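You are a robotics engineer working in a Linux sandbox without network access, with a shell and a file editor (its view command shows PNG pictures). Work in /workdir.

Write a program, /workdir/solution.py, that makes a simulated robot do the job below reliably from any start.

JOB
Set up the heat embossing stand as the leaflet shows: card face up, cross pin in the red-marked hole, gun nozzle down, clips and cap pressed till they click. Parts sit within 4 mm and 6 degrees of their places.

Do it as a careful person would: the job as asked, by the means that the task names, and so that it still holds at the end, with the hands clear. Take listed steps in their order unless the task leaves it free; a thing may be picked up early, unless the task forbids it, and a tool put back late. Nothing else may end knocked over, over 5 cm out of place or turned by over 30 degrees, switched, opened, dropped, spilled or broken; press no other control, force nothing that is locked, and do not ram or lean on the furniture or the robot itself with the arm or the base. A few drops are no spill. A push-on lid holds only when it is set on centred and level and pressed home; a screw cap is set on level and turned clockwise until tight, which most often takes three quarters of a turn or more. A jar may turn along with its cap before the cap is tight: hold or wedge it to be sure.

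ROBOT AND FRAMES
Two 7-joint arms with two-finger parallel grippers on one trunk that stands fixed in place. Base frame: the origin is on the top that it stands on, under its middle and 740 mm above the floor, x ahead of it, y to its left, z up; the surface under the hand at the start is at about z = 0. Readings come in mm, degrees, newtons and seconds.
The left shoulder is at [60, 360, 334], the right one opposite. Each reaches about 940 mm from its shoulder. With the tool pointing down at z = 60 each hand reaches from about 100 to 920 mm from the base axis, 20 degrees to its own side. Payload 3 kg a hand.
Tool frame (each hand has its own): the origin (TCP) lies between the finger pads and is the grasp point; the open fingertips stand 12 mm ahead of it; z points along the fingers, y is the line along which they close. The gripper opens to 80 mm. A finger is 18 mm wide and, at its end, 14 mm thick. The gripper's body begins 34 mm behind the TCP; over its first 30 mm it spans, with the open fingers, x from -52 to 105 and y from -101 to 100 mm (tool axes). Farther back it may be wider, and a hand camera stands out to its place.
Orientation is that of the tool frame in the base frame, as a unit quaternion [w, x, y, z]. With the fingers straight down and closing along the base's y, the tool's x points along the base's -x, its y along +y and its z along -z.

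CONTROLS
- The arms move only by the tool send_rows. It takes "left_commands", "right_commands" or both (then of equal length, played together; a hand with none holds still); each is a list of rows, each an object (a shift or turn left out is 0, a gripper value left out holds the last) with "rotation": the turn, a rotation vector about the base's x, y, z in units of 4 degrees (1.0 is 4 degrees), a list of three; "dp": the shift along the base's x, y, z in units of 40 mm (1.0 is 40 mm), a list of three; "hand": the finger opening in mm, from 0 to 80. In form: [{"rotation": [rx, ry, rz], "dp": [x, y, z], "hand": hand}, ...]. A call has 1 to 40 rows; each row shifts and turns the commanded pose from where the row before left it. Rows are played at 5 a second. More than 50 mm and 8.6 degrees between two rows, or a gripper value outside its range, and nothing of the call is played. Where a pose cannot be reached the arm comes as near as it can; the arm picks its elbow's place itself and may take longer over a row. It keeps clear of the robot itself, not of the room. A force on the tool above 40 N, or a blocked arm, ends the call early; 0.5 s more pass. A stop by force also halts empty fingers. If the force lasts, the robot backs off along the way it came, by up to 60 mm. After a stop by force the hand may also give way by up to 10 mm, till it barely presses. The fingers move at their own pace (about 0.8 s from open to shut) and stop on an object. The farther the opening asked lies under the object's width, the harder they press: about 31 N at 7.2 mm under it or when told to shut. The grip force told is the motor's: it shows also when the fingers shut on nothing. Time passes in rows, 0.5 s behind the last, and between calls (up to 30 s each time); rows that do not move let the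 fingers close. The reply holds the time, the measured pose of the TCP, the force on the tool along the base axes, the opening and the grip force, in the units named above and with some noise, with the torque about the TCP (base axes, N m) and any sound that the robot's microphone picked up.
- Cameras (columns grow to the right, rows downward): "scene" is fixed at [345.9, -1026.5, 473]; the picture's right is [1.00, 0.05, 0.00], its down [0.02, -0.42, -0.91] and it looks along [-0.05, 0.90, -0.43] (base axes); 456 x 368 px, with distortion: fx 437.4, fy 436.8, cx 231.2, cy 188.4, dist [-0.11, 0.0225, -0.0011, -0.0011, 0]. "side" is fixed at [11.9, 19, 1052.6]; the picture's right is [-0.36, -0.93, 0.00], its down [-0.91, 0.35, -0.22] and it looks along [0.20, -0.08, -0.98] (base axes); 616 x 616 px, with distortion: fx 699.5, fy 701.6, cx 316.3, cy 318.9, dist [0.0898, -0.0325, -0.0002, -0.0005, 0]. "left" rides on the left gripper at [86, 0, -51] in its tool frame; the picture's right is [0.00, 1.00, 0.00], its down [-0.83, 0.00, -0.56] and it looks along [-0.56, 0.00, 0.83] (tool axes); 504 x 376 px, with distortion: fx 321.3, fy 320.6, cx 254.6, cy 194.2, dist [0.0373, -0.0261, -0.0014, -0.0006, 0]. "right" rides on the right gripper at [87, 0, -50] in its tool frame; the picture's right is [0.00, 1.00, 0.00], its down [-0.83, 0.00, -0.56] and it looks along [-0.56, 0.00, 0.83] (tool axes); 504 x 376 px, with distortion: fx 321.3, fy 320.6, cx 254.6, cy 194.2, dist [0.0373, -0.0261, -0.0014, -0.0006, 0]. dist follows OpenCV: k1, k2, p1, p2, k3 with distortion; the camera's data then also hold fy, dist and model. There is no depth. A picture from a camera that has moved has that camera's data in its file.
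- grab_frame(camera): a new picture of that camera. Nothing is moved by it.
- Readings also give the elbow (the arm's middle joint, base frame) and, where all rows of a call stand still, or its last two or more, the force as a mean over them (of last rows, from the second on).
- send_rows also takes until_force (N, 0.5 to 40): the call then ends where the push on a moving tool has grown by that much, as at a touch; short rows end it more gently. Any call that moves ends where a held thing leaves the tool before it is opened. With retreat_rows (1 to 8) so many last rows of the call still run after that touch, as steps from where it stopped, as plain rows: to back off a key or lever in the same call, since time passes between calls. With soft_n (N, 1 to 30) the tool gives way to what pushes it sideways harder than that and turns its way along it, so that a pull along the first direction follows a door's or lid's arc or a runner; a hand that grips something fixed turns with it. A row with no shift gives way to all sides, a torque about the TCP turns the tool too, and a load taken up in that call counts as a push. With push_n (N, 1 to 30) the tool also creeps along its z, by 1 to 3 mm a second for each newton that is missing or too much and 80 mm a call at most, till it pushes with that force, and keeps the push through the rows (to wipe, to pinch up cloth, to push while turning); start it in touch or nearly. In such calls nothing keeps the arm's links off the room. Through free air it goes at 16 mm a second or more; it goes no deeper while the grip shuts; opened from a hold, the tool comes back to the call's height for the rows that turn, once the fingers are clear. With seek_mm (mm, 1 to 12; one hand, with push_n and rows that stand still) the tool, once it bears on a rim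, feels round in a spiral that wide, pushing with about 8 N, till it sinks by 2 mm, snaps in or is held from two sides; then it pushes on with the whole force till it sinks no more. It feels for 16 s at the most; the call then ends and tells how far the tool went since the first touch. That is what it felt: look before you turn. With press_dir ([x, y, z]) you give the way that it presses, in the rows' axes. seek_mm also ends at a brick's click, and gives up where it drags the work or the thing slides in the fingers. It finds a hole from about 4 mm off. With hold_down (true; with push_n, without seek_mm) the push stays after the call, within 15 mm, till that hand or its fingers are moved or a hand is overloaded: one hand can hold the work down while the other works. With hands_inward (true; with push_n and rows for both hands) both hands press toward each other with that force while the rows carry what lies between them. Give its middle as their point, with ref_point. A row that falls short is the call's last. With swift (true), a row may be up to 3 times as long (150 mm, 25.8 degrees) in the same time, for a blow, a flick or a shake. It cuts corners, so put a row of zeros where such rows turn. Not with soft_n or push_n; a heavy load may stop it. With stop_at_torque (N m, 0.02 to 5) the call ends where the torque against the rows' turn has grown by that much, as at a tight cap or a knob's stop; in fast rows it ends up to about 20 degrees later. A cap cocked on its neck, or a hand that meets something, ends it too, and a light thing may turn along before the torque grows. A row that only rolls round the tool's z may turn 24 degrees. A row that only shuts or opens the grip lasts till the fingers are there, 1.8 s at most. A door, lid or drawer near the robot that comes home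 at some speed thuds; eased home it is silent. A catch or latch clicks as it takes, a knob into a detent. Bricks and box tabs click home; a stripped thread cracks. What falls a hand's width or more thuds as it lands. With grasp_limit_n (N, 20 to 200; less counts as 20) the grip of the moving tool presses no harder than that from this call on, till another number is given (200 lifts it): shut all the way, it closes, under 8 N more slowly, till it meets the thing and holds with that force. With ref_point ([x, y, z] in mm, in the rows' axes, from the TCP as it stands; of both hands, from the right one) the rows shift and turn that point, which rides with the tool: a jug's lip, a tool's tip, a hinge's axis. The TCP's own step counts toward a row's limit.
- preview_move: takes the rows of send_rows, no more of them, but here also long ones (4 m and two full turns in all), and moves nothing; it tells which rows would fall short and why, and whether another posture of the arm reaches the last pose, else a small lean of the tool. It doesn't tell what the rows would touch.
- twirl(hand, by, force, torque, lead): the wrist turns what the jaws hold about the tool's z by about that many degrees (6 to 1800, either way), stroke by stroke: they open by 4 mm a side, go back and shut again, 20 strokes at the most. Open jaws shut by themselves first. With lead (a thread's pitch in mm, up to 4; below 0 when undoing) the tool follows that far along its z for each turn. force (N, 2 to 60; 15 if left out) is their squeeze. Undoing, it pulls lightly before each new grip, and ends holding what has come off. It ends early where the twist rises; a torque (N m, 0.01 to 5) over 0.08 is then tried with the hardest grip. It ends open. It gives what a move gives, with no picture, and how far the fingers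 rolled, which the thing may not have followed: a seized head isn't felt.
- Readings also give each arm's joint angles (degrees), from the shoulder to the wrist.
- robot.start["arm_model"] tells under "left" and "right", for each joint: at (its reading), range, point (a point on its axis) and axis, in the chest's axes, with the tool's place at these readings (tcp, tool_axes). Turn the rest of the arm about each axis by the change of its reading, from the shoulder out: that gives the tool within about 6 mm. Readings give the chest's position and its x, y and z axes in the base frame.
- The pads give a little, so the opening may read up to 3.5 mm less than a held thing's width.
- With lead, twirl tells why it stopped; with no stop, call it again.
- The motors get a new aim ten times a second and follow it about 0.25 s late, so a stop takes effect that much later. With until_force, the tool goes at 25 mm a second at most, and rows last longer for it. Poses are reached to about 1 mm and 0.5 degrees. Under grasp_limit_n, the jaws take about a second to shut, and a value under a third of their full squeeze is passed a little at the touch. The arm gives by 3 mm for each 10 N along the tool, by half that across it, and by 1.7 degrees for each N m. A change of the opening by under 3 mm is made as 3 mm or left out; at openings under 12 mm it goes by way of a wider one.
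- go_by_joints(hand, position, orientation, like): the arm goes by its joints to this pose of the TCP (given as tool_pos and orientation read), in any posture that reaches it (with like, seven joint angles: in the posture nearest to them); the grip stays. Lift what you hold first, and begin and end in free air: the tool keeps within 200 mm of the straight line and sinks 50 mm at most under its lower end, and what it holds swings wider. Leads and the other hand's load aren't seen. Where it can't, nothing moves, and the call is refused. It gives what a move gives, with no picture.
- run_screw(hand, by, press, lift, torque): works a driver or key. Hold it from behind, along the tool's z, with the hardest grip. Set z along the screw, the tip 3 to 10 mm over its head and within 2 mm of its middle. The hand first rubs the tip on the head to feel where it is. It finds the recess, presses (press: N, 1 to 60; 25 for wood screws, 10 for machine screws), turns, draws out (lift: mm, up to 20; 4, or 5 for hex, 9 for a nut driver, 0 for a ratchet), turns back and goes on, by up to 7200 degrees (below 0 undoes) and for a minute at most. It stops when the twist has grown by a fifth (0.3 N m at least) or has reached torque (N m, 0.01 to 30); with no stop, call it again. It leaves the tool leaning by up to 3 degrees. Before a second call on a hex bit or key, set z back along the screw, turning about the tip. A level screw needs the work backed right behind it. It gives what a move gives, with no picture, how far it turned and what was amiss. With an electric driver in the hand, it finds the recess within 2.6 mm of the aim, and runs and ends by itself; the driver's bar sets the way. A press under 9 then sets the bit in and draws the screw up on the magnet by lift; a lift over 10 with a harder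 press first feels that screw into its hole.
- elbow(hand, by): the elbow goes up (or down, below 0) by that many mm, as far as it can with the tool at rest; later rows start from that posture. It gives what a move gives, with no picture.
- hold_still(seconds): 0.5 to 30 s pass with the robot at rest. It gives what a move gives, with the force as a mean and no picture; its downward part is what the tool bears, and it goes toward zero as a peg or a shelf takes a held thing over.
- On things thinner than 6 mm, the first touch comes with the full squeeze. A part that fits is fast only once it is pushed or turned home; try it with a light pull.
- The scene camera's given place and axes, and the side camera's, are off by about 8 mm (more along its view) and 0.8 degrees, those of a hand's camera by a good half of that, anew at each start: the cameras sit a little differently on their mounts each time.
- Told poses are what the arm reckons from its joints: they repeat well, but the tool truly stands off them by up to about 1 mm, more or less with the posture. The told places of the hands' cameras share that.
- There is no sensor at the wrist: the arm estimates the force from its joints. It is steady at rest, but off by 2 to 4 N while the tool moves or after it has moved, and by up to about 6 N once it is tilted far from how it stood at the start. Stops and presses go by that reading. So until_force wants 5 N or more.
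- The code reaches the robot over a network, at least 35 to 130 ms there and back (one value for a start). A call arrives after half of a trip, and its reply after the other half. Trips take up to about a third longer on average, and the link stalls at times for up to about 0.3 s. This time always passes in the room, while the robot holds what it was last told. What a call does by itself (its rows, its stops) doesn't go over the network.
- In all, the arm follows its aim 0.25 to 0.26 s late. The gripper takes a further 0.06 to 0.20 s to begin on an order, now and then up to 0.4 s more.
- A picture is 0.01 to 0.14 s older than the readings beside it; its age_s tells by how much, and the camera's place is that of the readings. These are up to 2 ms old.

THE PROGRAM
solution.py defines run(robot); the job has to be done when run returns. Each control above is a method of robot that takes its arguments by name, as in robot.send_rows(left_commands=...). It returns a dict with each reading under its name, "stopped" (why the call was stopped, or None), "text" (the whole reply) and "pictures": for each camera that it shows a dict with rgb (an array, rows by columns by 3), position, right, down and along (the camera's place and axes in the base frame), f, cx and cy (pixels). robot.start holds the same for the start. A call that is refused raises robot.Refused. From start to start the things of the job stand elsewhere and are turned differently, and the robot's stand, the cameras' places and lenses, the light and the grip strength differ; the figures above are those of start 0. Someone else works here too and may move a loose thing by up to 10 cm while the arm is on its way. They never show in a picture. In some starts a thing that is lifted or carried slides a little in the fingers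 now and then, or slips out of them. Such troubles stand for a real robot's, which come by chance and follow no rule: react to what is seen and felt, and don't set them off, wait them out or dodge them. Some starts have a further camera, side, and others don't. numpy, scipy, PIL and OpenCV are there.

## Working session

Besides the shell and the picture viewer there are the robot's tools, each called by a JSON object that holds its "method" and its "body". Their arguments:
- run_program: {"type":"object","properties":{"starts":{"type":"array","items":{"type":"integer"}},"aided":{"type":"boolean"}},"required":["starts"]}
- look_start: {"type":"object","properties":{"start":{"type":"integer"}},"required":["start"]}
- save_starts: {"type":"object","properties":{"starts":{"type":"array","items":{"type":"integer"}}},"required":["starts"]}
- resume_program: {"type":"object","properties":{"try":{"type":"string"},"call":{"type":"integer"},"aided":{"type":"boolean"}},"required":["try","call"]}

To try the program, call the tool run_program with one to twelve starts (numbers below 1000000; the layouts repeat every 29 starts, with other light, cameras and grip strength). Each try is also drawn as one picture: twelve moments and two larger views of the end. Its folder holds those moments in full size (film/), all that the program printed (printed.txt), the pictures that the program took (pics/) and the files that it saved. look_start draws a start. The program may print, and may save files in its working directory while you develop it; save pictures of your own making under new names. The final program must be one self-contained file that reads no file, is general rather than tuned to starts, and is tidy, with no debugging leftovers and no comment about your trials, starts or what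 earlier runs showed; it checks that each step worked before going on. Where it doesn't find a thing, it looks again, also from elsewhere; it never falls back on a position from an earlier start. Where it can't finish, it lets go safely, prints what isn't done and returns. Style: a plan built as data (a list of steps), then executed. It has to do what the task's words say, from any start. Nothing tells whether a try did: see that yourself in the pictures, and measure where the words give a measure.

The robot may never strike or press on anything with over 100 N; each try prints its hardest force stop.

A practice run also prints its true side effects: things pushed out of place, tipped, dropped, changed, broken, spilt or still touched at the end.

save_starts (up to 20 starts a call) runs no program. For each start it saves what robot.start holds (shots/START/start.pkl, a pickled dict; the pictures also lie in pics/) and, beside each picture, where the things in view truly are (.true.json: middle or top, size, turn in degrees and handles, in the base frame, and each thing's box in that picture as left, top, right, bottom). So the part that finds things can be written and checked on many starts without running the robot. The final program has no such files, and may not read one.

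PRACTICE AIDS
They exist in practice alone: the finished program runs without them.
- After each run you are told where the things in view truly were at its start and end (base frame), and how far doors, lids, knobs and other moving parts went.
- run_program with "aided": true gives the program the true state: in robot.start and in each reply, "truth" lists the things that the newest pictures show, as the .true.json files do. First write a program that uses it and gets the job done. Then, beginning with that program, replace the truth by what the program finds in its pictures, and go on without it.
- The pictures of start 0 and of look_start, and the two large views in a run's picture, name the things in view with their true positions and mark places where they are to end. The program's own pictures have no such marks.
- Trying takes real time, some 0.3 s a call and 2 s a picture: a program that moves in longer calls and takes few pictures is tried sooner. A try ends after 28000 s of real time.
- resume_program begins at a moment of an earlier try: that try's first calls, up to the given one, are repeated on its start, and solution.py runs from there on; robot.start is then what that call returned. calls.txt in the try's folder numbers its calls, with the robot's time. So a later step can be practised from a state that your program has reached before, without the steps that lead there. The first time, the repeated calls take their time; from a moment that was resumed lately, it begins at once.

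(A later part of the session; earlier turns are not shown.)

```bash
cd /workdir; cat > tab.py <<'E'
import json,glob,pickle,sys,os
import numpy as np
def truth(s):
    d={}
    for f in glob.glob(f'shots/{s}/pics/*.true.json'):
        for t in json.load(open(f))['things']:
            d[(t['name'],tuple(t['centre']))]=t
    return list(d.values())
if __name__=='__main__':
  names=['stand base','purple project board','heat stand leaflet','square column','holder arm','powdered card','white tile','cross pin','cordless heat gun','column cap','red clip','gold powder pot','silver powder pot','copper powder pot']
  T={s:truth(s) for s in range(40) if os.path.exists(f'shots/{s}')}
  for n in names:
    print(n)
    for s in range(31):
        if s not in T: continue
        print('  ',s,' | '.join(f"{[int(v) for v in t['centre']]} y{t['yaw']:.0f} t{t['tilt']}" for t in T[s] if t['name']==n),end=';')
    print()
  print({t['name'] for s in T for t in T[s]})
  for s in T:
    st=pickle.load(open(f'shots/{s}/start.pkl','rb'))
    print(s,list(st['pictures']),st['left_tool_pos'],st['right_tool_pos'],st['chest position'],np.round(st['pictures']['scene']['position']),np.round(st['pictures']['side']['position']) if 'side' in st['pictures'] else None, st['pictures']['left']['rgb'].shape,st['pictures']['left']['f'])
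E
python3 tab.py
```

```text
stand base
   0 [380, -200, 31] y-90 t0;   1 [430, -100, 31] y-90 t0;   2 [430, -100, 31] y-90 t0;   3 [430, -100, 31] y-90 t0;   4 [430, -50, 31] y-90 t0;   5 [380, -50, 31] y-90 t0;   6 [430, -100, 31] y-90 t0;   7 [430, -150, 31] y-90 t0;   8 [430, -100, 31] y-90 t0;   9 [430, -200, 31] y-90 t0;   10 [430, -100, 31] y-90 t0;   11 [430, -100, 31] y-90 t0;   12 [430, -200, 31] y-90 t0;   13 [430, 0, 31] y-90 t0;   14 [430, -150, 31] y-90 t0;   15 [430, -100, 31] y-90 t0;   16 [430, -100, 31] y-90 t0;   17 [430, -50, 31] y-90 t0;   18 [430, -100, 31] y-90 t0;   19 [380, -150, 31] y-90 t0;   20 [380, -50, 31] y-90 t0;   21 [430, -100, 31] y-90 t0;   22 [380, -50, 31] y-90 t0;   23 [430, -100, 31] y-90 t0;   24 [380, -100, 31] y-90 t0;   25 [430, -100, 31] y-90 t0;   26 [380, -50, 31] y-90 t0;   27 [380, -50, 31] y-90 t0;   28 [380, -100, 31] y-90 t0;   29 [380, -200, 31] y-90 t0;   30 [430, -100, 31] y-90 t0;
purple project board
   0 [335, -200, 16] y-90 t0;   1 [385, -100, 16] y-90 t0;   2 [385, -100, 16] y-90 t0;   3 ;   4 [385, -50, 16] y-90 t0;   5 [335, -50, 16] y-90 t0;   6 [385, -100, 16] y-90 t0;   7 [385, -150, 16] y-90 t0;   8 [385, -100, 16] y-90 t0;   9 [385, -200, 16] y-90 t0;   10 [385, -100, 16] y-90 t0;   11 [385, -100, 16] y-90 t0;   12 [385, -200, 16] y-90 t0;   13 ;   14 [385, -150, 16] y-90 t0;   15 [385, -100, 16] y-90 t0;   16 [385, -100, 16] y-90 t0;   17 [385, -50, 16] y-90 t0;   18 [385, -100, 16] y-90 t0;   19 [335, -150, 16] y-90 t0;   20 ;   21 [385, -100, 16] y-90 t0;   22 [335, -50, 16] y-90 t0;   23 [385, -100, 16] y-90 t0;   24 [335, -100, 16] y-90 t0;   25 [385, -100, 16] y-90 t0;   26 [335, -50, 16] y-90 t0;   27 ;   28 ;   29 [335, -200, 16] y-90 t0;   30 [385, -100, 16] y-90 t0;
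heat stand leaflet
   0 [623, -226, 133] y-89 t0;   1 [676, -145, 133] y-89 t0;   2 [685, -142, 133] y-90 t0;   3 [682, -119, 133] y-91 t0;   4 [674, -55, 133] y-90 t0;   5 [621, -129, 133] y-92 t0;   6 [676, -143, 133] y-92 t0;   7 [674, -102, 133] y-87 t0;   8 [668, -86, 133] y-89 t0;   9 [676, -253, 133] y-89 t0;   10 [672, -71, 133] y-92 t0;   11 [675, -66, 133] y-89 t0;   12 [679, -175, 133] y-92 t0;   13 [664, 41, 133] y-90 t0;   14 [671, -180, 133] y-92 t0;   15 [670, -125, 133] y-92 t0;   16 [670, -100, 133] y-90 t0;   17 [670, -50, 133] y-90 t0;   18 [669, -22, 133] y-91 t0;   19 [615, -153, 133] y-90 t0;   20 [615, -50, 133] y-90 t0;   21 [677, -113, 133] y-91 t0;   22 [629, 37, 133] y-90 t0;   23 [676, -102, 133] y-91 t0;   24 [620, -122, 133] y-90 t0;   25 [671, -115, 133] y-92 t0;   26 [625, -102, 133] y-91 t0;   27 [615, -62, 133] y-90 t0;   28 [624, -103, 133] y-89 t0;   29 [623, -226, 133] y-89 t0;   30 [676, -145, 133] y-89 t0;
square column
   0 [440, -15, 88] y-90 t0;   1 [490, 85, 88] y-90 t0;   2 [490, 85, 88] y-90 t0;   3 [490, 85, 88] y-90 t0;   4 [490, 135, 88] y-90 t0;   5 [440, 135, 88] y-90 t0;   6 [490, 85, 88] y-90 t0;   7 [490, 35, 88] y-90 t0;   8 [490, 85, 88] y-90 t0;   9 [490, -15, 88] y-90 t0;   10 [490, 85, 88] y-90 t0;   11 [490, 85, 88] y-90 t0;   12 [490, -15, 88] y-90 t0;   13 [490, 185, 88] y-90 t0;   14 [490, 35, 88] y-90 t0;   15 [490, 85, 88] y-90 t0;   16 [490, 85, 88] y-90 t0;   17 [490, 135, 88] y-90 t0;   18 [490, 85, 88] y-90 t0;   19 [440, 35, 88] y-90 t0;   20 [440, 135, 88] y-90 t0;   21 [490, 85, 88] y-90 t0;   22 [440, 135, 88] y-90 t0;   23 [490, 85, 88] y-90 t0;   24 [440, 85, 88] y-90 t0;   25 [490, 85, 88] y-90 t0;   26 [440, 135, 88] y-90 t0;   27 [440, 135, 88] y-90 t0;   28 [440, 85, 88] y-90 t0;   29 [440, -15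, 88] y-90 t0;   30 [490, 85, 88] y-90 t0;
holder arm
   0 [322, -5, 25] y-90 t0;   1 [372, 95, 25] y-90 t0;   2 [372, 95, 25] y-90 t0;   3 [372, 95, 25] y-90 t0;   4 [372, 145, 25] y-90 t0;   5 [321, 145, 25] y-90 t0;   6 [372, 95, 25] y-90 t0;   7 [372, 45, 25] y-90 t0;   8 [372, 95, 25] y-90 t0;   9 [395, -19, 25] y66 t0;   10 [372, 95, 25] y-90 t0;   11 [372, 95, 25] y-90 t0;   12 [372, -5, 25] y-90 t0;   13 [388, 159, 25] y-87 t0;   14 [372, 45, 25] y-90 t0;   15 [372, 95, 25] y-90 t0;   16 [372, 95, 25] y-90 t0;   17 [372, 145, 25] y-90 t0;   18 [372, 95, 25] y-90 t0;   19 [322, 45, 25] y-90 t0;   20 [322, 145, 25] y-90 t0;   21 [372, 95, 25] y-90 t0;   22 [322, 145, 25] y-90 t0;   23 [378, 93, 25] y70 t0;   24 [322, 95, 25] y-90 t0;   25 [372, 95, 25] y-90 t0;   26 [358, 171, 25] y-92 t0;   27 [322, 145, 25] y-90 t0;   28 [333, 76, 25] y-104 t0;   29 [322, -5, 25] y-90 t0;   30 [372, 95, 25] y-90 t0;
powdered card
   0 [330, 105, 20] y-90 t0;   1 [380, 205, 20] y-90 t0;   2 [380, 205, 20] y-90 t0;   3 [380, 205, 20] y-90 t0;   4 [380, 255, 20] y-90 t0;   5 [330, 255, 20] y-90 t0;   6 [380, 205, 20] y-90 t0;   7 [380, 155, 20] y-90 t0;   8 [380, 205, 20] y-90 t0;   9 [380, 105, 20] y-90 t0;   10 [380, 205, 20] y-90 t0;   11 [380, 205, 20] y-90 t0;   12 [380, 105, 20] y-90 t0;   13 [380, 305, 20] y-90 t0;   14 [380, 155, 20] y-90 t0;   15 [380, 205, 20] y-90 t0;   16 [380, 205, 20] y-90 t0;   17 [380, 255, 20] y-90 t0;   18 [380, 205, 20] y-90 t0;   19 [330, 155, 20] y-90 t0;   20 [330, 255, 20] y-90 t0;   21 [380, 205, 20] y-90 t0;   22 [330, 255, 20] y-90 t0;   23 [380, 205, 20] y-90 t0;   24 [330, 205, 20] y-90 t0;   25 [380, 205, 20] y-90 t0;   26 [330, 255, 20] y-90 t0;   27 [330, 255, 20] y-90 t0;   28 [330, 205, 20] y-90 t0;   29 [330, 105, 20] y-90 t0;   30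 [380, 205, 20] y-90 t0;
white tile
   0 [473, 73, 13] y103 t0;   1 [549, 155, 13] y175 t0;   2 [513, 240, 13] y54 t0;   3 [453, 302, 11] y-90 t9;   4 [472, 333, 13] y-97 t0;   5 [494, 300, 13] y67 t0;   6 [545, 177, 13] y83 t0;   7 [504, 207, 13] y-20 t0;   8 [542, 230, 13] y-55 t0;   9 [537, 160, 13] y28 t0;   10 [474, 159, 13] y95 t0;   11 [458, 304, 11] y-126 t8;   12 [495, 57, 13] y179 t0;   13 [476, 271, 13] y88 t0;   14 [552, 151, 13] y-139 t10;   15 [380, 296, 12] y96 t10;   16 [558, 230, 12] y-164 t9;   17 [485, 355, 11] y117 t8;   18 [504, 280, 13] y-22 t0;   19 [514, 122, 11] y-166 t8;   20 [472, 291, 13] y-125 t0;   21 [560, 245, 11] y-117 t9;   22 [469, 310, 13] y-69 t0;   23 [373, 298, 12] y-61 t9;   24 [407, 223, 13] y105 t0;   25 [506, 273, 13] y-131 t0;   26 [416, 331, 13] y118 t0;   27 [321, 318, 13] y180 t0;   28 [443, 247, 13] y-172 t0;   29 [473, 73, 13] y103 t0;   30 [549, 155, 13] y175 t0;
cross pin
   0 [356, -388, 18] y152 t91;   1 [406, -288, 18] y152 t91;   2 [405, -288, 18] y152 t91;   3 [405, -288, 18] y152 t91;   4 [405, -238, 18] y152 t91;   5 [356, -238, 18] y152 t91;   6 [405, -288, 18] y152 t91;   7 [405, -338, 18] y152 t91;   8 [405, -288, 18] y152 t91;   9 [406, -388, 18] y152 t91;   10 [405, -288, 18] y152 t91;   11 [405, -288, 18] y152 t91;   12 [406, -388, 18] y152 t91;   13 [405, -188, 18] y152 t91;   14 [405, -338, 18] y152 t91;   15 [406, -288, 18] y152 t91;   16 [405, -288, 18] y152 t91;   17 [405, -238, 18] y152 t91;   18 [405, -288, 18] y152 t91;   19 [355, -338, 18] y152 t91;   20 [355, -238, 18] y152 t91;   21 [405, -288, 18] y152 t91;   22 [355, -238, 18] y152 t91;   23 [405, -288, 18] y152 t91;   24 [355, -288, 18] y152 t91;   25 [405, -288, 18] y152 t91;   26 [355, -238, 18] y152 t91;   27 [355, -238, 18] y152 t91;   28 [355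, -288, 18] y152 t91;   29 [356, -388, 18] y152 t91;   30 [405, -288, 18] y152 t91;
cordless heat gun
   0 [446, -460, 32] y-180 t90;   1 [496, -360, 32] y-180 t90;   2 [496, -360, 32] y-180 t90;   3 [496, -360, 32] y-180 t90;   4 [496, -310, 32] y-180 t90;   5 [446, -310, 32] y-180 t90;   6 [496, -360, 32] y-180 t90;   7 [496, -410, 32] y-180 t90;   8 [496, -360, 32] y-180 t90;   9 [496, -460, 32] y-180 t90;   10 [496, -360, 32] y-180 t90;   11 [496, -360, 32] y-180 t90;   12 [496, -460, 32] y-180 t90;   13 [496, -260, 32] y-180 t90;   14 [496, -410, 32] y-180 t90;   15 [496, -360, 32] y-180 t90;   16 [496, -360, 32] y-180 t90;   17 [496, -310, 32] y-180 t90;   18 [496, -360, 32] y-180 t90;   19 [446, -410, 32] y-180 t90;   20 [446, -310, 32] y-180 t90;   21 [496, -360, 32] y-180 t90;   22 [446, -310, 32] y-180 t90;   23 [496, -360, 32] y-180 t90;   24 [446, -360, 32] y-180 t90;   25 [496, -360, 32] y-180 t90;   26 [446, -310, 32] y-180 t90;   27 [446, -310, 32] y-180 t90;   28 [446, -360, 32] y-180 t90;   29 [446, -460, 32] y-180 t90;   30 [496, -360, 32] y-180 t90;
column cap
   0 [203, -10, 17] y178 t0;   1 [251, 53, 17] y21 t0;   2 [211, 15, 13] y1 t27;   3 [221, 12, 17] y-70 t0;   4 [238, 153, 17] y-109 t0;   5 [89, 135, 8] y145 t0;   6 [136, 56, 8] y49 t0;   7 [209, 31, 13] y145 t24;   8 [168, 75, 8] y125 t0;   9 [242, -81, 17] y-69 t0;   10 [319, -24, 17] y-126 t0;   11 [256, 46, 17] y-80 t0;   12 [324, -218, 17] y0 t0;   13 [125, 116, 8] y4 t0;   14 [236, 0, 17] y41 t0;   15 [227, 43, 17] y-88 t0;   16 [322, 6, 17] y92 t0;   17 [299, 63, 17] y-13 t0;   18 [213, 43, 14] y-144 t33;   19 [208, -17, 17] y39 t0;   20 [102, 79, 8] y9 t0;   21 [308, 26, 17] y2 t0;   22 [204, 132, 17] y33 t0;   23 [120, 49, 8] y45 t0;   24 [160, 74, 13] y-92 t25;   25 [187, 12, 8] y14 t0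;   26 [205, 141, 17] y35 t0;   27 [113, 121, 8] y170 t0;   28 [199, -269, 17] y180 t0;   29 [203, -10, 17] y178 t0;   30 [251, 53, 17] y21 t0;
red clip
   0 [203, 128, 18] y111 t0 | [183, 196, 16] y162 t32;   1 [184, 184, 9] y178 t0 | [306, 264, 18] y46 t0;   2 [208, 236, 14] y13 t20 | [293, 189, 18] y-14 t0;   3 [244, 237, 18] y16 t0 | [178, 119, 9] y7 t0;   4 [239, 286, 18] y10 t0 | [292, 385, 9] y-134 t0;   5 [164, 255, 16] y-25 t33 | [239, 346, 16] y-139 t30;   6 [175, 185, 9] y174 t0 | [167, 269, 9] y-29 t0;   7 [163, 141, 9] y-28 t0 | [237, 217, 18] y135 t0;   8 [231, 207, 18] y-170 t0 | [268, 287, 18] y120 t0;   9 [227, 121, 18] y-69 t0 | [299, 196, 16] y-140 t30;   10 [242, 254, 18] y-178 t0 | [309, 244, 18] y-90 t0;   11 [257, 249, 18] y-141 t0 | [269, 120, 18] y-105 t0;   12 [177, 85, 9] y-76 t0 | [291, 106, 18] y-73 t0;   13 [272, 342, 18] y83 t0 | [275, 397, 16] y11 t27;   14 [271, 206, 18] y14 t0 | [213, 92, 16] y115 t28;   15 [170, 197, 9] y-132 t0 | [303, 259, 18] y52 t0;   16 [163, 171, 9] y125 t0 | [227, 275, 18] y-75 t0;   17 [268, 229, 18] y81 t0 | [222, 331, 18] y-103 t0;   18 [171, 237, 9] y16 t0 | [285, 191, 18] y47 t0;   19 [210, 174, 18] y28 t0 | [210, 63, 18] y-62 t0;   20 [215, 262, 18] y-57 t0 | [117, 164, 9] y180 t0;   21 [258, 203, 18] y-123 t0 | [297, 338, 9] y13 t0;   22 [213, 206, 18] y-67 t0 | [184, 329, 18] y-65 t0;   23 [171, 211, 9] y146 t0 | [258, 298, 15] y-9 t26;   24 [117, 205, 9] y-67 t0 | [164, 280, 16] y170 t29;   25 [168, 200, 9] y-139 t0 | [223, 117, 18] y126 t0;   26 [230, 270, 18] y-90 t0 | [115, 173, 9] y-65 t0;   27 [176, 257, 18] y123 t0 | [261, 234, 18] y34 t0;   28 [171, 231, 18] y47 t0 | [82, 147, 9] y149 t0;   29 [203, 128, 18] y111 t0 | [183, 196, 16] y162 t32;   30 [184, 184, 9] y178 t0 | [306, 264, 18] y46 t0;
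gold powder pot
   0 [228, -95, 28] y-109 t0;   1 [225, -139, 28] y-62 t0;   2 [302, -46, 28] y-70 t0;   3 [234, -180, 28] y124 t0;   4 [175, -68, 17] y-108 t88;   5 [132, -139, 17] y108 t88;   6 [183, -25, 17] y-88 t88;   7 [280, -94, 28] y-147 t0;   8 [174, -155, 17] y-102 t88;   9 [306, -118, 28] y-153 t0;   10 [242, -170, 28] y-24 t0;   11 [202, 3, 19] y70 t0;   12 [298, -107, 28] y-70 t0;   13 [290, 46, 28] y135 t0;   14 [199, -58, 19] y164 t0;   15 [140, 6, 19] y-85 t0;   16 [182, -146, 17] y85 t88;   17 [301, -46, 28] y154 t0;   18 [282, -141, 28] y27 t0;   19 [248, -182, 28] y-160 t0;   20 [247, 1, 28] y-119 t0;   21 [178, 1, 19] y-77 t0;   22 [126, -38, 17] y-90 t88;   23 [203, -116, 19] y-149 t0;   24 [244, -89, 28] y35 t0;   25 [184, -44, 17] y91 t88;   26 [224, 7, 28] y11 t0;   27 [246, 12, 28] y-157 t0;   28 [150, -56, 19] y-150 t0;   29 [228, -95, 28] y-109 t0;   30 [225, -139, 28] y-62 t0;
silver powder pot
   0 [134, -129, 17] y-92 t88;   1 [164, -110, 19] y80 t0;   2 [235, -126, 28] y143 t0;   3 [242, -76, 28] y89 t0;   4 [272, -97, 28] y105 t0;   5 [211, 30, 28] y63 t0;   6 [237, -109, 28] y-34 t0;   7 [245, -240, 28] y90 t0;   8 [274, -38, 28] y26 t0;   9 [201, -264, 23] y148 t18;   10 [297, -147, 28] y94 t0;   11 [276, -148, 28] y88 t0;   12 [248, -224, 28] y170 t0;   13 [201, 8, 19] y-84 t0;   14 [230, -137, 28] y-144 t0;   15 [245, -18, 28] y140 t0;   16 [291, -97, 28] y134 t0;   17 [180, 56, 17] y88 t88;   18 [272, -205, 28] y13 t0;   19 [132, -198, 17] y85 t88;   20 [188, -87, 28] y-44 t0;   21 [289, -159, 28] y159 t0;   22 [201, 53, 28] y169 t0;   23 [275, -174, 28] y-59 t0;   24 [146, -78, 19] y-100 t0;   25 [262, -187, 28] y35 t0;   26 [126, -117, 17] y-107 t88;   27 [224, -153, 28] y-4 t0;   28 [235, -8, 28] y180 t0;   29 [134, -129, 17] y-92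 t88;   30 [164, -110, 19] y80 t0;
copper powder pot
   0 [193, -287, 28] y-112 t0;   1 [235, -192, 28] y-88 t0;   2 [181, -44, 19] y-38 t0;   3 [305, -176, 28] y116 t0;   4 [202, 36, 19] y-154 t0;   5 [145, 4, 19] y-100 t0;   6 [305, -9, 28] y4 t0;   7 [197, -83, 19] y-136 t0;   8 [179, -57, 17] y78 t88;   9 [228, -202, 28] y12 t0;   10 [177, -101, 17] y104 t88;   11 [221, -166, 28] y21 t0;   12 [182, -308, 17] y-87 t88;   13 [197, 73, 19] y-137 t0;   14 [297, -55, 28] y-56 t0;   15 [309, -203, 28] y-73 t0;   16 [199, -206, 19] y113 t0;   17 [305, 11, 28] y85 t0;   18 [197, -168, 19] y154 t0;   19 [134, -74, 17] y-105 t88;   20 [151, -23, 23] y22 t19;   21 [305, -32, 28] y110 t0;   22 [128, -159, 19] y-79 t0;   23 [200, -39, 23] y-71 t18;   24 [245, -199, 28] y-155 t0;   25 [281, -24, 28] y98 t0;   26 [200, -49, 28] y64 t0;   27 [147, -153, 19] y-54 t0;   28 [183, -139, 28] y-114 t0;   29 [193, -287, 28] y-112 t0;   30 [235, -192, 28] y-88 t0;
{'cross pin', 'red clip', 'white tile', 'stand base', 'copper powder pot', 'square column', 'purple project board', 'patterned paper pad', 'powdered card', 'holder arm', 'cordless heat gun', 'column cap', 'heat stand leaflet', 'napkin', 'gold powder pot', 'silver powder pot'}
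0 ['scene', 'right', 'left', 'side'] [485.3, 4.2, 337.4] [458.0, -322.0, 314.0] [-0.1, -0.0, 334.0] [  346. -1026.   473.] [  12.   19. 1053.] (376, 504, 3) 321.3
1 ['scene', 'right', 'left', 'side'] [524.5, 196.0, 260.1] [627.7, -295.1, 350.7] [0.0, -0.0, 333.9] [ 114. -892.  550.] [  -6.   20. 1037.] (376, 504, 3) 321.3
2 ['scene', 'right', 'left', 'side'] [583.5, 198.5, 300.1] [502.7, -242.0, 303.2] [0.0, -0.1, 334.0] [ 181. -943.  463.] [  49.   78. 1057.] (376, 504, 3) 321.3
3 ['scene', 'right', 'left', 'side'] [566.9, 285.7, 273.1] [545.3, -285.8, 348.4] [0.1, -0.1, 333.7] [ 349. -925.  489.] [ -22.  100. 1046.] (376, 504, 3) 321.3
4 ['scene', 'right', 'left', 'side'] [537.7, 291.0, 349.2] [509.3, -129.2, 350.8] [0.1, -0.2, 334.0] [  184. -1248.   479.] [-229. -120. 1370.] (376, 504, 3) 321.3
5 ['scene', 'right', 'left', 'side'] [504.0, 311.1, 325.8] [552.5, -171.1, 332.1] [-0.1, -0.1, 334.0] [ 448. -860.  465.] [ -28. -157. 1052.] (376, 504, 3) 321.3
6 ['scene', 'right', 'left', 'side'] [547.9, 240.2, 321.5] [489.2, -190.6, 316.9] [0.1, -0.1, 334.0] [ 378. -970.  382.] [   2.   84. 1056.] (376, 504, 3) 321.3
7 ['scene', 'right', 'left', 'side'] [622.5, 181.1, 249.6] [494.5, -311.7, 284.0] [-0.1, -0.2, 334.1] [  67. -994.  405.] [ -33.  199. 1373.] (376, 504, 3) 321.3
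8 ['scene', 'right', 'left', 'side'] [529.6, 181.6, 284.3] [584.5, -294.4, 308.6] [-0.1, 0.0, 333.9] [ 170. -924.  500.] [ -72. -160. 1400.] (376, 504, 3) 321.3
9 ['scene', 'right', 'left', 'side'] [619.1, 77.2, 289.5] [510.3, -309.3, 310.6] [0.1, -0.0, 333.9] [ 116. -997.  507.] [ 114.  104. 1036.] (376, 504, 3) 321.3
10 ['scene', 'right', 'left', 'side'] [577.2, 194.9, 259.4] [481.2, -227.5, 302.5] [0.1, -0.1, 334.0] [ 190. -946.  472.] [  90.  110. 1051.] (376, 504, 3) 321.3
11 ['scene', 'right', 'left', 'side'] [527.3, 287.5, 290.7] [605.8, -225.7, 306.0] [0.1, -0.1, 334.0] [ 344. -962.  355.] [ -49.   24. 1057.] (376, 504, 3) 321.3
12 ['scene', 'right', 'left', 'side'] [555.9, 67.8, 286.2] [438.2, -445.9, 358.2] [-0.1, -0.1, 334.0] [   90. -1047.   454.] [ 153.   62. 1041.] (376, 504, 3) 321.3
13 ['scene', 'right', 'left', 'side'] [546.7, 390.3, 287.7] [617.0, -101.5, 313.6] [0.1, 0.2, 334.1] [  321. -1157.   558.] [ 103.   39. 1057.] (376, 504, 3) 321.3
14 ['scene', 'right', 'left', 'side'] [623.5, 128.7, 256.6] [548.8, -292.7, 275.9] [-0.0, -0.2, 333.9] [ 556. -955.  436.] [ -24.   30. 1012.] (376, 504, 3) 321.3
15 ['scene', 'right', 'left', 'side'] [636.3, 275.6, 298.1] [477.6, -194.2, 304.3] [0.1, -0.1, 334.0] [ 362. -982.  383.] [-190.  142. 1393.] (376, 504, 3) 321.3
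16 ['scene', 'right', 'left', 'side'] [563.4, 206.0, 262.7] [545.4, -319.8, 281.9] [0.1, -0.0, 334.0] [ 115. -908.  549.] [  64.    5. 1078.] (376, 504, 3) 321.3
17 ['scene', 'right', 'left', 'side'] [464.2, 312.8, 307.6] [632.8, -177.9, 299.5] [-0.1, 0.0, 334.0] [-92.  -1. 884.] [ 204. -106. 1085.] (376, 504, 3) 321.3
18 ['scene', 'right', 'left', 'side'] [644.1, 189.0, 258.0] [557.4, -279.4, 253.4] [-0.0, -0.1, 333.8] [ 184. -946.  441.] [ -43.   18. 1414.] (376, 504, 3) 321.3
19 ['scene', 'right', 'left', 'side'] [547.1, 119.0, 283.5] [544.0, -366.6, 321.7] [-0.0, -0.0, 334.0] [ 588. -935.  462.] [ -13.  -68. 1031.] (376, 504, 3) 321.3
20 ['scene', 'right', 'left', 'side'] [606.1, 309.1, 252.9] [596.7, -149.0, 330.1] [-0.1, 0.1, 333.9] [-95.   0. 882.] [  77.   40. 1430.] (376, 504, 3) 321.3
21 ['scene', 'right', 'left', 'side'] [582.7, 289.8, 278.3] [480.8, -222.8, 332.5] [-0.0, -0.1, 334.0] [ 157. -929.  488.] [ -22.   41. 1076.] (376, 504, 3) 321.3
22 ['scene', 'right', 'left', 'side'] [464.0, 234.9, 328.4] [557.0, -152.6, 328.4] [-0.1, 0.1, 334.0] [ 432. -890.  373.] [   8.  -41. 1071.] (376, 504, 3) 321.3
23 ['scene', 'right', 'left', 'side'] [504.9, 224.0, 316.6] [563.7, -275.3, 262.7] [-0.0, -0.0, 333.9] [  81. -954.  403.] [ -37.  -57. 1085.] (376, 504, 3) 321.3
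24 ['scene', 'right', 'left', 'side'] [554.8, 238.4, 286.3] [504.4, -257.8, 250.2] [0.1, 0.1, 334.0] [  299. -1252.   656.] [ -10.  -91. 1079.] (376, 504, 3) 321.3
25 ['scene', 'right', 'left', 'side'] [533.6, 201.9, 278.6] [558.2, -163.4, 276.8] [-0.2, -0.1, 334.1] [ 673. -821.  532.] [   6.  -41. 1090.] (376, 504, 3) 321.3
26 ['scene', 'right', 'left', 'side'] [499.8, 294.7, 308.8] [513.0, -151.2, 300.4] [0.0, -0.1, 334.0] [  511. -1220.   430.] [ -16. -170. 1045.] (376, 504, 3) 321.3
27 ['scene', 'right', 'left', 'side'] [574.3, 381.2, 290.5] [584.9, -162.0, 320.9] [-0.0, 0.0, 333.9] [  550. -1201.   642.] [   4.  -66. 1109.] (376, 504, 3) 321.3
28 ['scene', 'right', 'left', 'side'] [516.6, 204.8, 305.6] [615.0, -230.2, 343.1] [0.1, 0.2, 334.2] [ 504. -939.  372.] [  20.  -92. 1062.] (376, 504, 3) 321.3
29 ['scene', 'right', 'left', 'side'] [596.9, 35.6, 350.2] [458.8, -449.6, 333.2] [0.1, 0.1, 333.9] [  616. -1281.   628.] [ -48.  -85. 1020.] (376, 504, 3) 321.3
30 ['scene', 'right', 'left', 'side'] [601.8, 197.7, 266.8] [436.5, -272.1, 334.3] [0.1, 0.1, 334.0] [ 108. -965.  337.] [ 114.   61. 1072.] (376, 504, 3) 321.3
31 ['scene', 'right', 'left', 'side'] [565.6, 257.3, 303.3] [523.8, -235.0, 267.9] [-0.1, 0.2, 334.0] [  444. -1305.   428.] [ -82. -123. 1026.] (376, 504, 3) 321.3
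32 ['scene', 'right', 'left', 'side'] [604.8, 214.5, 357.2] [528.5, -235.5, 256.6] [-0.1, 0.1, 334.0] [ 128. -902.  499.] [ -10.   31. 1051.] (376, 504, 3) 321.3
33 ['scene', 'right', 'left', 'side'] [608.3, 344.2, 304.8] [572.5, -145.4, 258.2] [-0.1, -0.0, 334.0] [  372. -1230.   518.] [ 2.40e+01 -1.00e+00  1.08e+03] (376, 504, 3) 321.3
34 ['scene', 'right', 'left', 'side'] [487.9, 275.4, 273.2] [544.9, -161.4, 267.0] [-0.0, 0.1, 334.2] [ 203. -907.  399.] [ -59.  -59. 1056.] (376, 504, 3) 321.3
35 ['scene', 'right', 'left', 'side'] [588.6, 257.2, 340.1] [491.7, -289.3, 338.2] [-0.1, -0.0, 334.1] [ 566. -929.  441.] [ 114.   12. 1110.] (376, 504, 3) 321.3
36 ['scene', 'right', 'left', 'side'] [663.7, 138.4, 254.7] [475.8, -238.4, 306.2] [-0.1, 0.0, 334.0] [  241. -1021.   324.] [  46.    7. 1050.] (376, 504, 3) 321.3
37 ['scene', 'right', 'left', 'side'] [625.5, 188.3, 264.7] [530.3, -234.6, 342.5] [-0.1, 0.0, 334.1] [ 280. -950.  406.] [ -57.  -64. 1022.] (376, 504, 3) 321.3
38 ['scene', 'right', 'left', 'side'] [663.3, 137.7, 322.4] [523.1, -405.7, 283.6] [0.2, -0.0, 334.0] [  240. -1415.   399.] [  49. -893.  683.] (376, 504, 3) 321.3
39 ['scene', 'right', 'left', 'side'] [567.9, 233.3, 292.9] [487.8, -241.1, 336.1] [-0.0, -0.0, 334.2] [  27. -936.  389.] [ 147.   65. 1071.] (376, 504, 3) 321.3
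```

```bash
cd /workdir; mkdir -p v; cat > mont.py <<'E'
import sys,cv2,numpy as np
def mont(ims,cols,out,scale=1):
    ims=[cv2.imread(i) if isinstance(i,str) else i for i in ims]
    h=max(i.shape[0] for i in ims);w=max(i.shape[1] for i in ims)
    rows=(len(ims)+cols-1)//cols
    M=np.zeros((rows*h,cols*w,3),np.uint8)
    for k,i in enumerate(ims):
        M[k//cols*h:k//cols*h+i.shape[0],k%cols*w:k%cols*w+i.shape[1]]=i
    if scale!=1: M=cv2.resize(M,None,fx=scale,fy=scale,interpolation=cv2.INTER_CUBIC if scale>1 else cv2.INTER_AREA)
    cv2.imwrite(out,M)
if __name__=='__main__':
    mont(sys.argv[4:],int(sys.argv[2]),sys.argv[1],float(sys.argv[3]))
E
python3 mont.py v/a.png 3 1 shots/{2,3,4,5,9,13}/pics/000_side.png
python3 mont.py v/b.png 3 1 shots/{17,20,23,26,27,28}/pics/000_side.png
python3 mont.py v/c.png 4 1 shots/{2,3,4,5,9,13,17,20,23,26,27,28}/pics/000_scene.png
```

```text
(no output)
```

View /workdir/v/a.png

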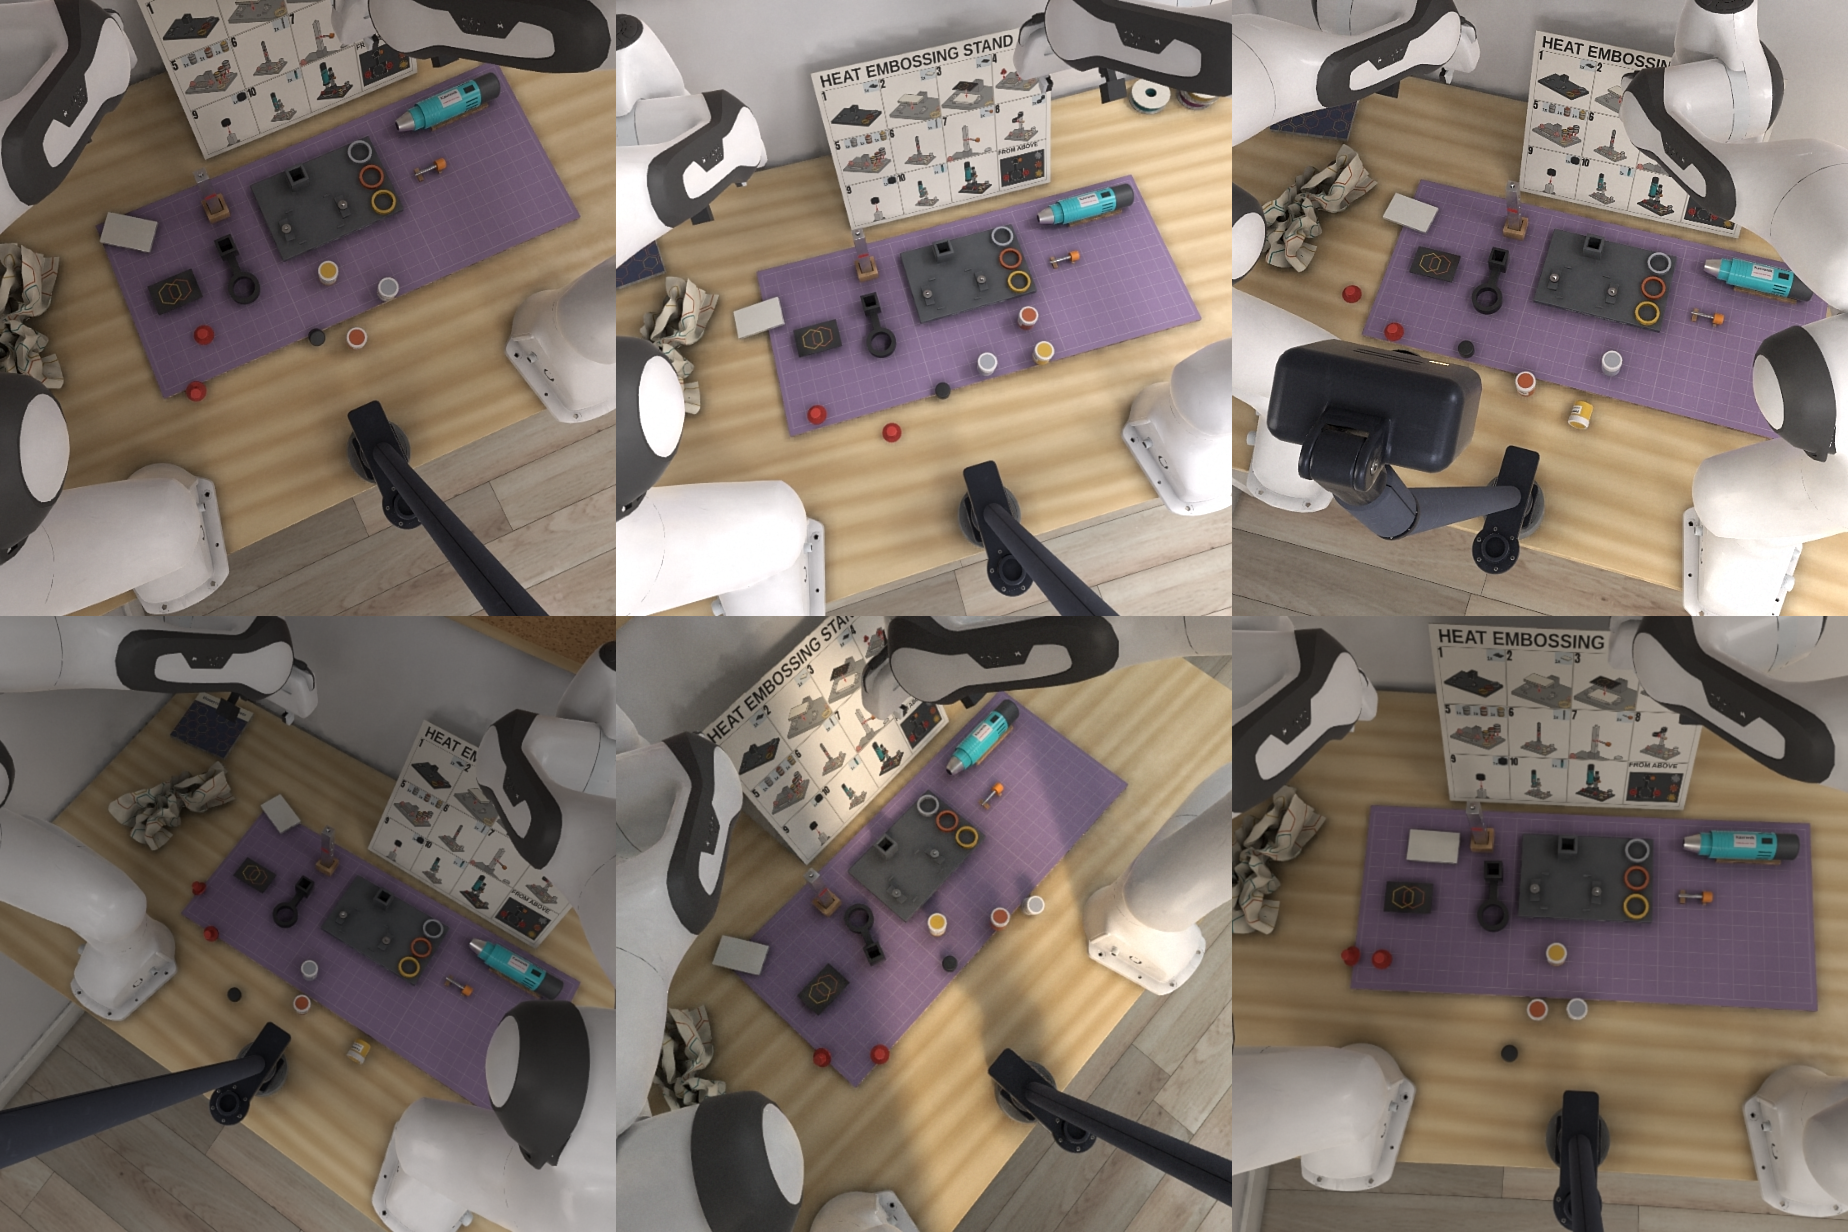

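View /workdir/v/c.png

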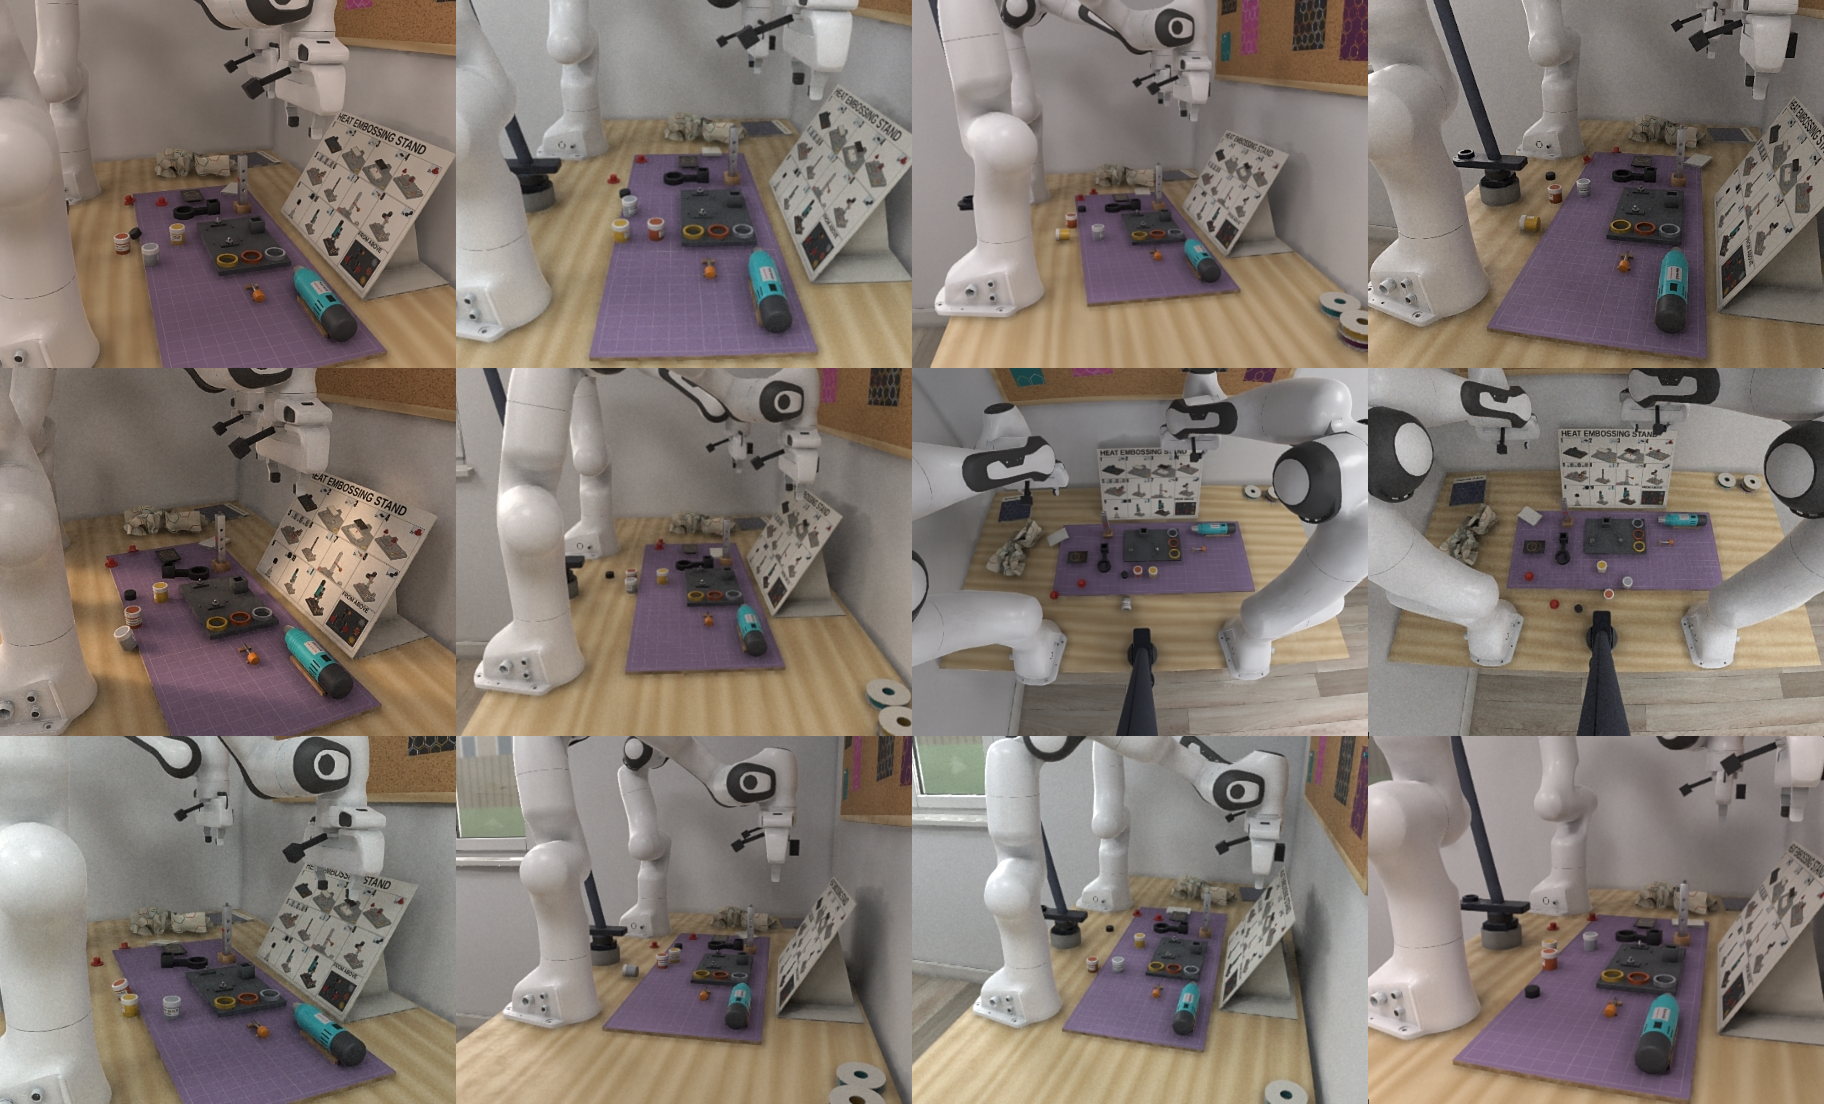

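```bash
cd /workdir; cat > base.py <<'E'
import numpy as np, cv2, json, pickle
from scipy.spatial.transform import Rotation as Rot
def qR(q): return Rot.from_quat([q[1],q[2],q[3],q[0]]).as_matrix()
def Rq(R):
    q=Rot.from_matrix(R).as_quat(); return [float(q[3]),float(q[0]),float(q[1]),float(q[2])]
def rot(ax,deg):
    ax={'x':[1,0,0],'y':[0,1,0],'z':[0,0,1]}[ax] if isinstance(ax,str) else ax
    ax=np.array(ax,float); return Rot.from_rotvec(ax/np.linalg.norm(ax)*np.radians(deg)).as_matrix()
DOWN=np.diag([-1.,1,-1])
CAMP=np.array([86.5,0,-50.5]); CAMA=np.array([-0.564,0,0.826])
class B:
    def __init__(s,robot):
        s.r=robot; s.st=dict(robot.start)
    def upd(s,r):
        s.st.update(r); return r
    def pose(s,h): return np.array(s.st[h+'_tool_pos'],float),qR(s.st[h+'_orientation'])
    def rows(s,p0,R0,p,R,step=40,ang=7,hand=None):
        rv=np.degrees(Rot.from_matrix(R@R0.T).as_rotvec()); d=np.array(p,float)-p0
        n=int(max(1,np.ceil(np.linalg.norm(d)/step),np.ceil(np.linalg.norm(rv)/ang)))
        row={'dp':list(d/n/40),'rotation':list(rv/n/4)}
        if hand is not None: row['hand']=hand
        return [dict(row) for _ in range(n)]
    def send(s,h,rows,**kw):
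        for i in range(0,len(rows),40):
            r=s.upd(s.r.send_rows(**{h+'_commands':rows[i:i+40]},**kw))
            if r['stopped']: print('STOP',h,r['stopped']); break
        return r
    def move(s,h,p,R=None,step=40,ang=7,hand=None,**kw):
        p0,R0=s.pose(h)
        if R is None: R=R0
        r=s.send(h,s.rows(p0,R0,p,R,step,ang,hand),**kw)
        p1,R1=s.pose(h)
        e=np.linalg.norm(p1-p); a=np.degrees(Rot.from_matrix(R@R1.T).magnitude())
        if e>2 or a>1.5: print('  off',h,np.round(p),np.round(p1-p,1),round(a,1))
        return r
    def look(s,h,target,R,dist):
        p=np.array(target,float)-R@(CAMA*dist+CAMP)
        s.move(h,p,R); return s.shot(h)
    def shot(s,h):
        return s.upd(s.r.grab_frame(camera=h))['pictures'][h]
    def grip(s,h,w,n=1,**kw):
        return s.send(h,[{'hand':w}]*n,**kw)
    def truth(s,name):
        return [t for t in s.st['truth'] if t['name']==name]
E
cat base.py > solution.py; cat >> solution.py <<'E'
def run(robot):
    b=B(robot)
    print(robot.start['truth'])
    L=np.array(b.truth('heat stand leaflet')[0]['centre'])
    R=rot('y',-24)@DOWN
    b.move('left',[450,300,340])
    b.move('right',[420,L[1],330],R)
    n=np.array([-0.87,0,0.49]); u=np.array([0.49,0,0.87]); c=L+[-20,0,0]
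    r=b.look('right',c,R,330)
    print(b.st['text'])
    for v in (75,0,-80):
        for y in (150,50,-50,-150):
            b.look('right',c+u*v+[0,y,0],R,165)
    print(b.st['text'])
E
```

```text
(no output)
```

{"method": "run_program", "body": {"starts": [0], "aided": true}}

```text
start 0: the program ran to its end; ended at 24 s after 28 calls; force stops 0; side effects: none; picture: runs/004_start0/film.png
truly, at the start (base frame, mm): gold powder pot middle [228.0, -95.0, 28.0], turned -109.0 degrees; copper powder pot middle [193.0, -287.0, 28.0], turned -112.0 degrees; silver powder pot middle [134.0, -129.0, 17.0], turned -92.0 degrees; white tile middle [473.0, 73.0, 13.0], turned 103.0 degrees; powdered card middle [330.0, 105.0, 20.0], turned -90.0 degrees; square column middle [440.0, -15.0, 88.0], turned -90.0 degrees; cross pin middle [356.0, -388.0, 18.0], turned 152.0 degrees; holder arm middle [322.0, -5.0, 25.0], turned -90.0 degrees; cordless heat gun middle [446.0, -460.0, 32.0], turned -180.0 degrees; red clip middle [203.0, 128.0, 18.0], turned 111.0 degrees; red clip middle [183.0, 196.0, 16.0], turned 162.0 degrees; column cap middle [203.0, -10.0, 17.0], turned 178.0 degrees; heat stand leaflet middle [623.0, -226.0, 133.0], turned -89.0 degrees; stand base middle [380.0, -200.0, 31.0], turned -90.0 degrees; purple project board middle [335.0, -200.0, 16.0], turned -90.0 degrees
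truly, at the end (base frame, mm): gold powder pot middle [228.0, -95.0, 28.0], turned -109.0 degrees; copper powder pot middle [193.0, -287.0, 28.0], turned -112.0 degrees; silver powder pot middle [134.0, -129.0, 17.0], turned -92.0 degrees; white tile middle [473.0, 73.0, 13.0], turned 103.0 degrees; powdered card middle [330.0, 105.0, 20.0], turned -90.0 degrees; square column middle [440.0, -15.0, 88.0], turned -90.0 degrees; cross pin middle [356.0, -388.0, 18.0], turned 152.0 degrees; holder arm middle [322.0, -5.0, 25.0], turned -90.0 degrees; cordless heat gun middle [446.0, -460.0, 32.0], turned -180.0 degrees; red clip middle [203.0, 128.0, 18.0], turned 111.0 degrees; red clip middle [183.0, 196.0, 16.0], turned 162.0 degrees; column cap middle [203.0, -10.0, 17.0], turned 178.0 degrees; heat stand leaflet middle [623.0, -226.0, 133.0], turned -89.0 degrees; stand base middle [380.0, -200.0, 31.0], turned -90.0 degrees; purple project board middle [335.0, -200.0, 16.0], turned -90.0 degrees; napkin middle [381.0, 361.0, 27.0], its own corners [[279.0, 467.0, 45.0], [317.0, 330.0, 0.0], [472.0, 266.0, 8.0], [531.0, 347.0, 15.0]], 23% lying open
[{'name': 'gold powder pot', 'centre': [228.0, -95.0, 28.0], 'size': [34.0, 34.0, 38.0], 'yaw': -109.0, 'tilt': 0, 'foot_top_z': [9.0, 47.0]}, {'name': 'copper powder pot', 'centre': [193.0, -287.0, 28.0], 'size': [34.0, 34.0, 38.0], 'yaw': -112.0, 'tilt': 0, 'foot_top_z': [9.0, 47.0]}, {'name': 'silver powder pot', 'centre': [134.0, -129.0, 17.0], 'size': [34.0, 34.0, 38.0], 'yaw': -92.0, 'tilt': 88, 'foot_top_z': [-4.0, 37.0]}, {'name': 'white tile', 'centre': [473.0, 73.0, 13.0], 'size': [88.0, 56.0, 8.0], 'yaw': 103.0, 'tilt': 0, 'foot_top_z': [9.0, 17.0]}, {'name': 'powdered card', 'centre': [330.0, 105.0, 20.0],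 'size': [80.0, 54.0, 3.0], 'yaw': -90.0, 'tilt': 0, 'foot_top_z': [18.0, 21.0]}, {'name': 'square column', 'centre': [440.0, -15.0, 88.0], 'size': [20.0, 20.0, 158.0], 'yaw': -90.0, 'tilt': 0, 'foot_top_z': [9.0, 167.0]}, {'name': 'cross pin', 'centre': [356.0, -388.0, 18.0], 'size': [18.0, 18.0, 56.0], 'yaw': 152.0, 'tilt': 91, 'foot_top_z': [8.0, 28.0]}, {'name': 'holder arm', 'centre': [322.0, -5.0, 25.0], 'size': [54.0, 118.0, 32.0], 'yaw': -90.0, 'tilt': 0, 'foot_top_z': [9.0, 41.0]}, {'name': 'cordless heat gun', 'centre': [446.0, -460.0, 32.0], 'size': [46.0, 46.0, 190.0], 'yaw': -180.0, 'tilt': 90, 'foot_top_z': [9.0, 56.0]}, {'name': 'red clip', 'centre': [203.0, 128.0, 18.0], 'size': [34.0, 34.0, 18.0], 'yaw': 111.0, 'tilt': 0, 'foot_top_z': [9.0, 27.0]}, {'name': 'red clip', 'centre': [183.0, 196.0, 16.0], 'size': [34.0, 34.0, 18.0], 'yaw': 162.0, 'tilt': 32, 'foot_top_z': [-3.0, 35.0]}, {'name': 'column cap', 'centre': [203.0, -10.0, 17.0], 'size': [28.0, 28.0, 16.0], 'yaw': 178.0, 'tilt': 0, 'foot_top_z': [9.0, 25.0]}, {'name': 'heat stand leaflet', 'centre': [623.0, -226.0, 133.0], 'size': [420.0, 193.0, 265.0], 'yaw': -89.0, 'tilt': 0, 'foot_top_z': [0.0, 265.0]}, {'name': 'stand base', 'centre': [380.0, -200.0, 31.0], 'size': [230.0, 150.0, 44.0], 'yaw': -90.0, 'tilt': 0, 'foot_top_z': [9.0, 53.0]}, {'name': 'purple project board', 'centre': [335.0, -200.0, 16.0], 'size': [780.0, 330.0, 31.0], 'yaw': -90.0, 'tilt': 0, 'foot_top_z': [0.0, 31.0]}]
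taken
taken
```

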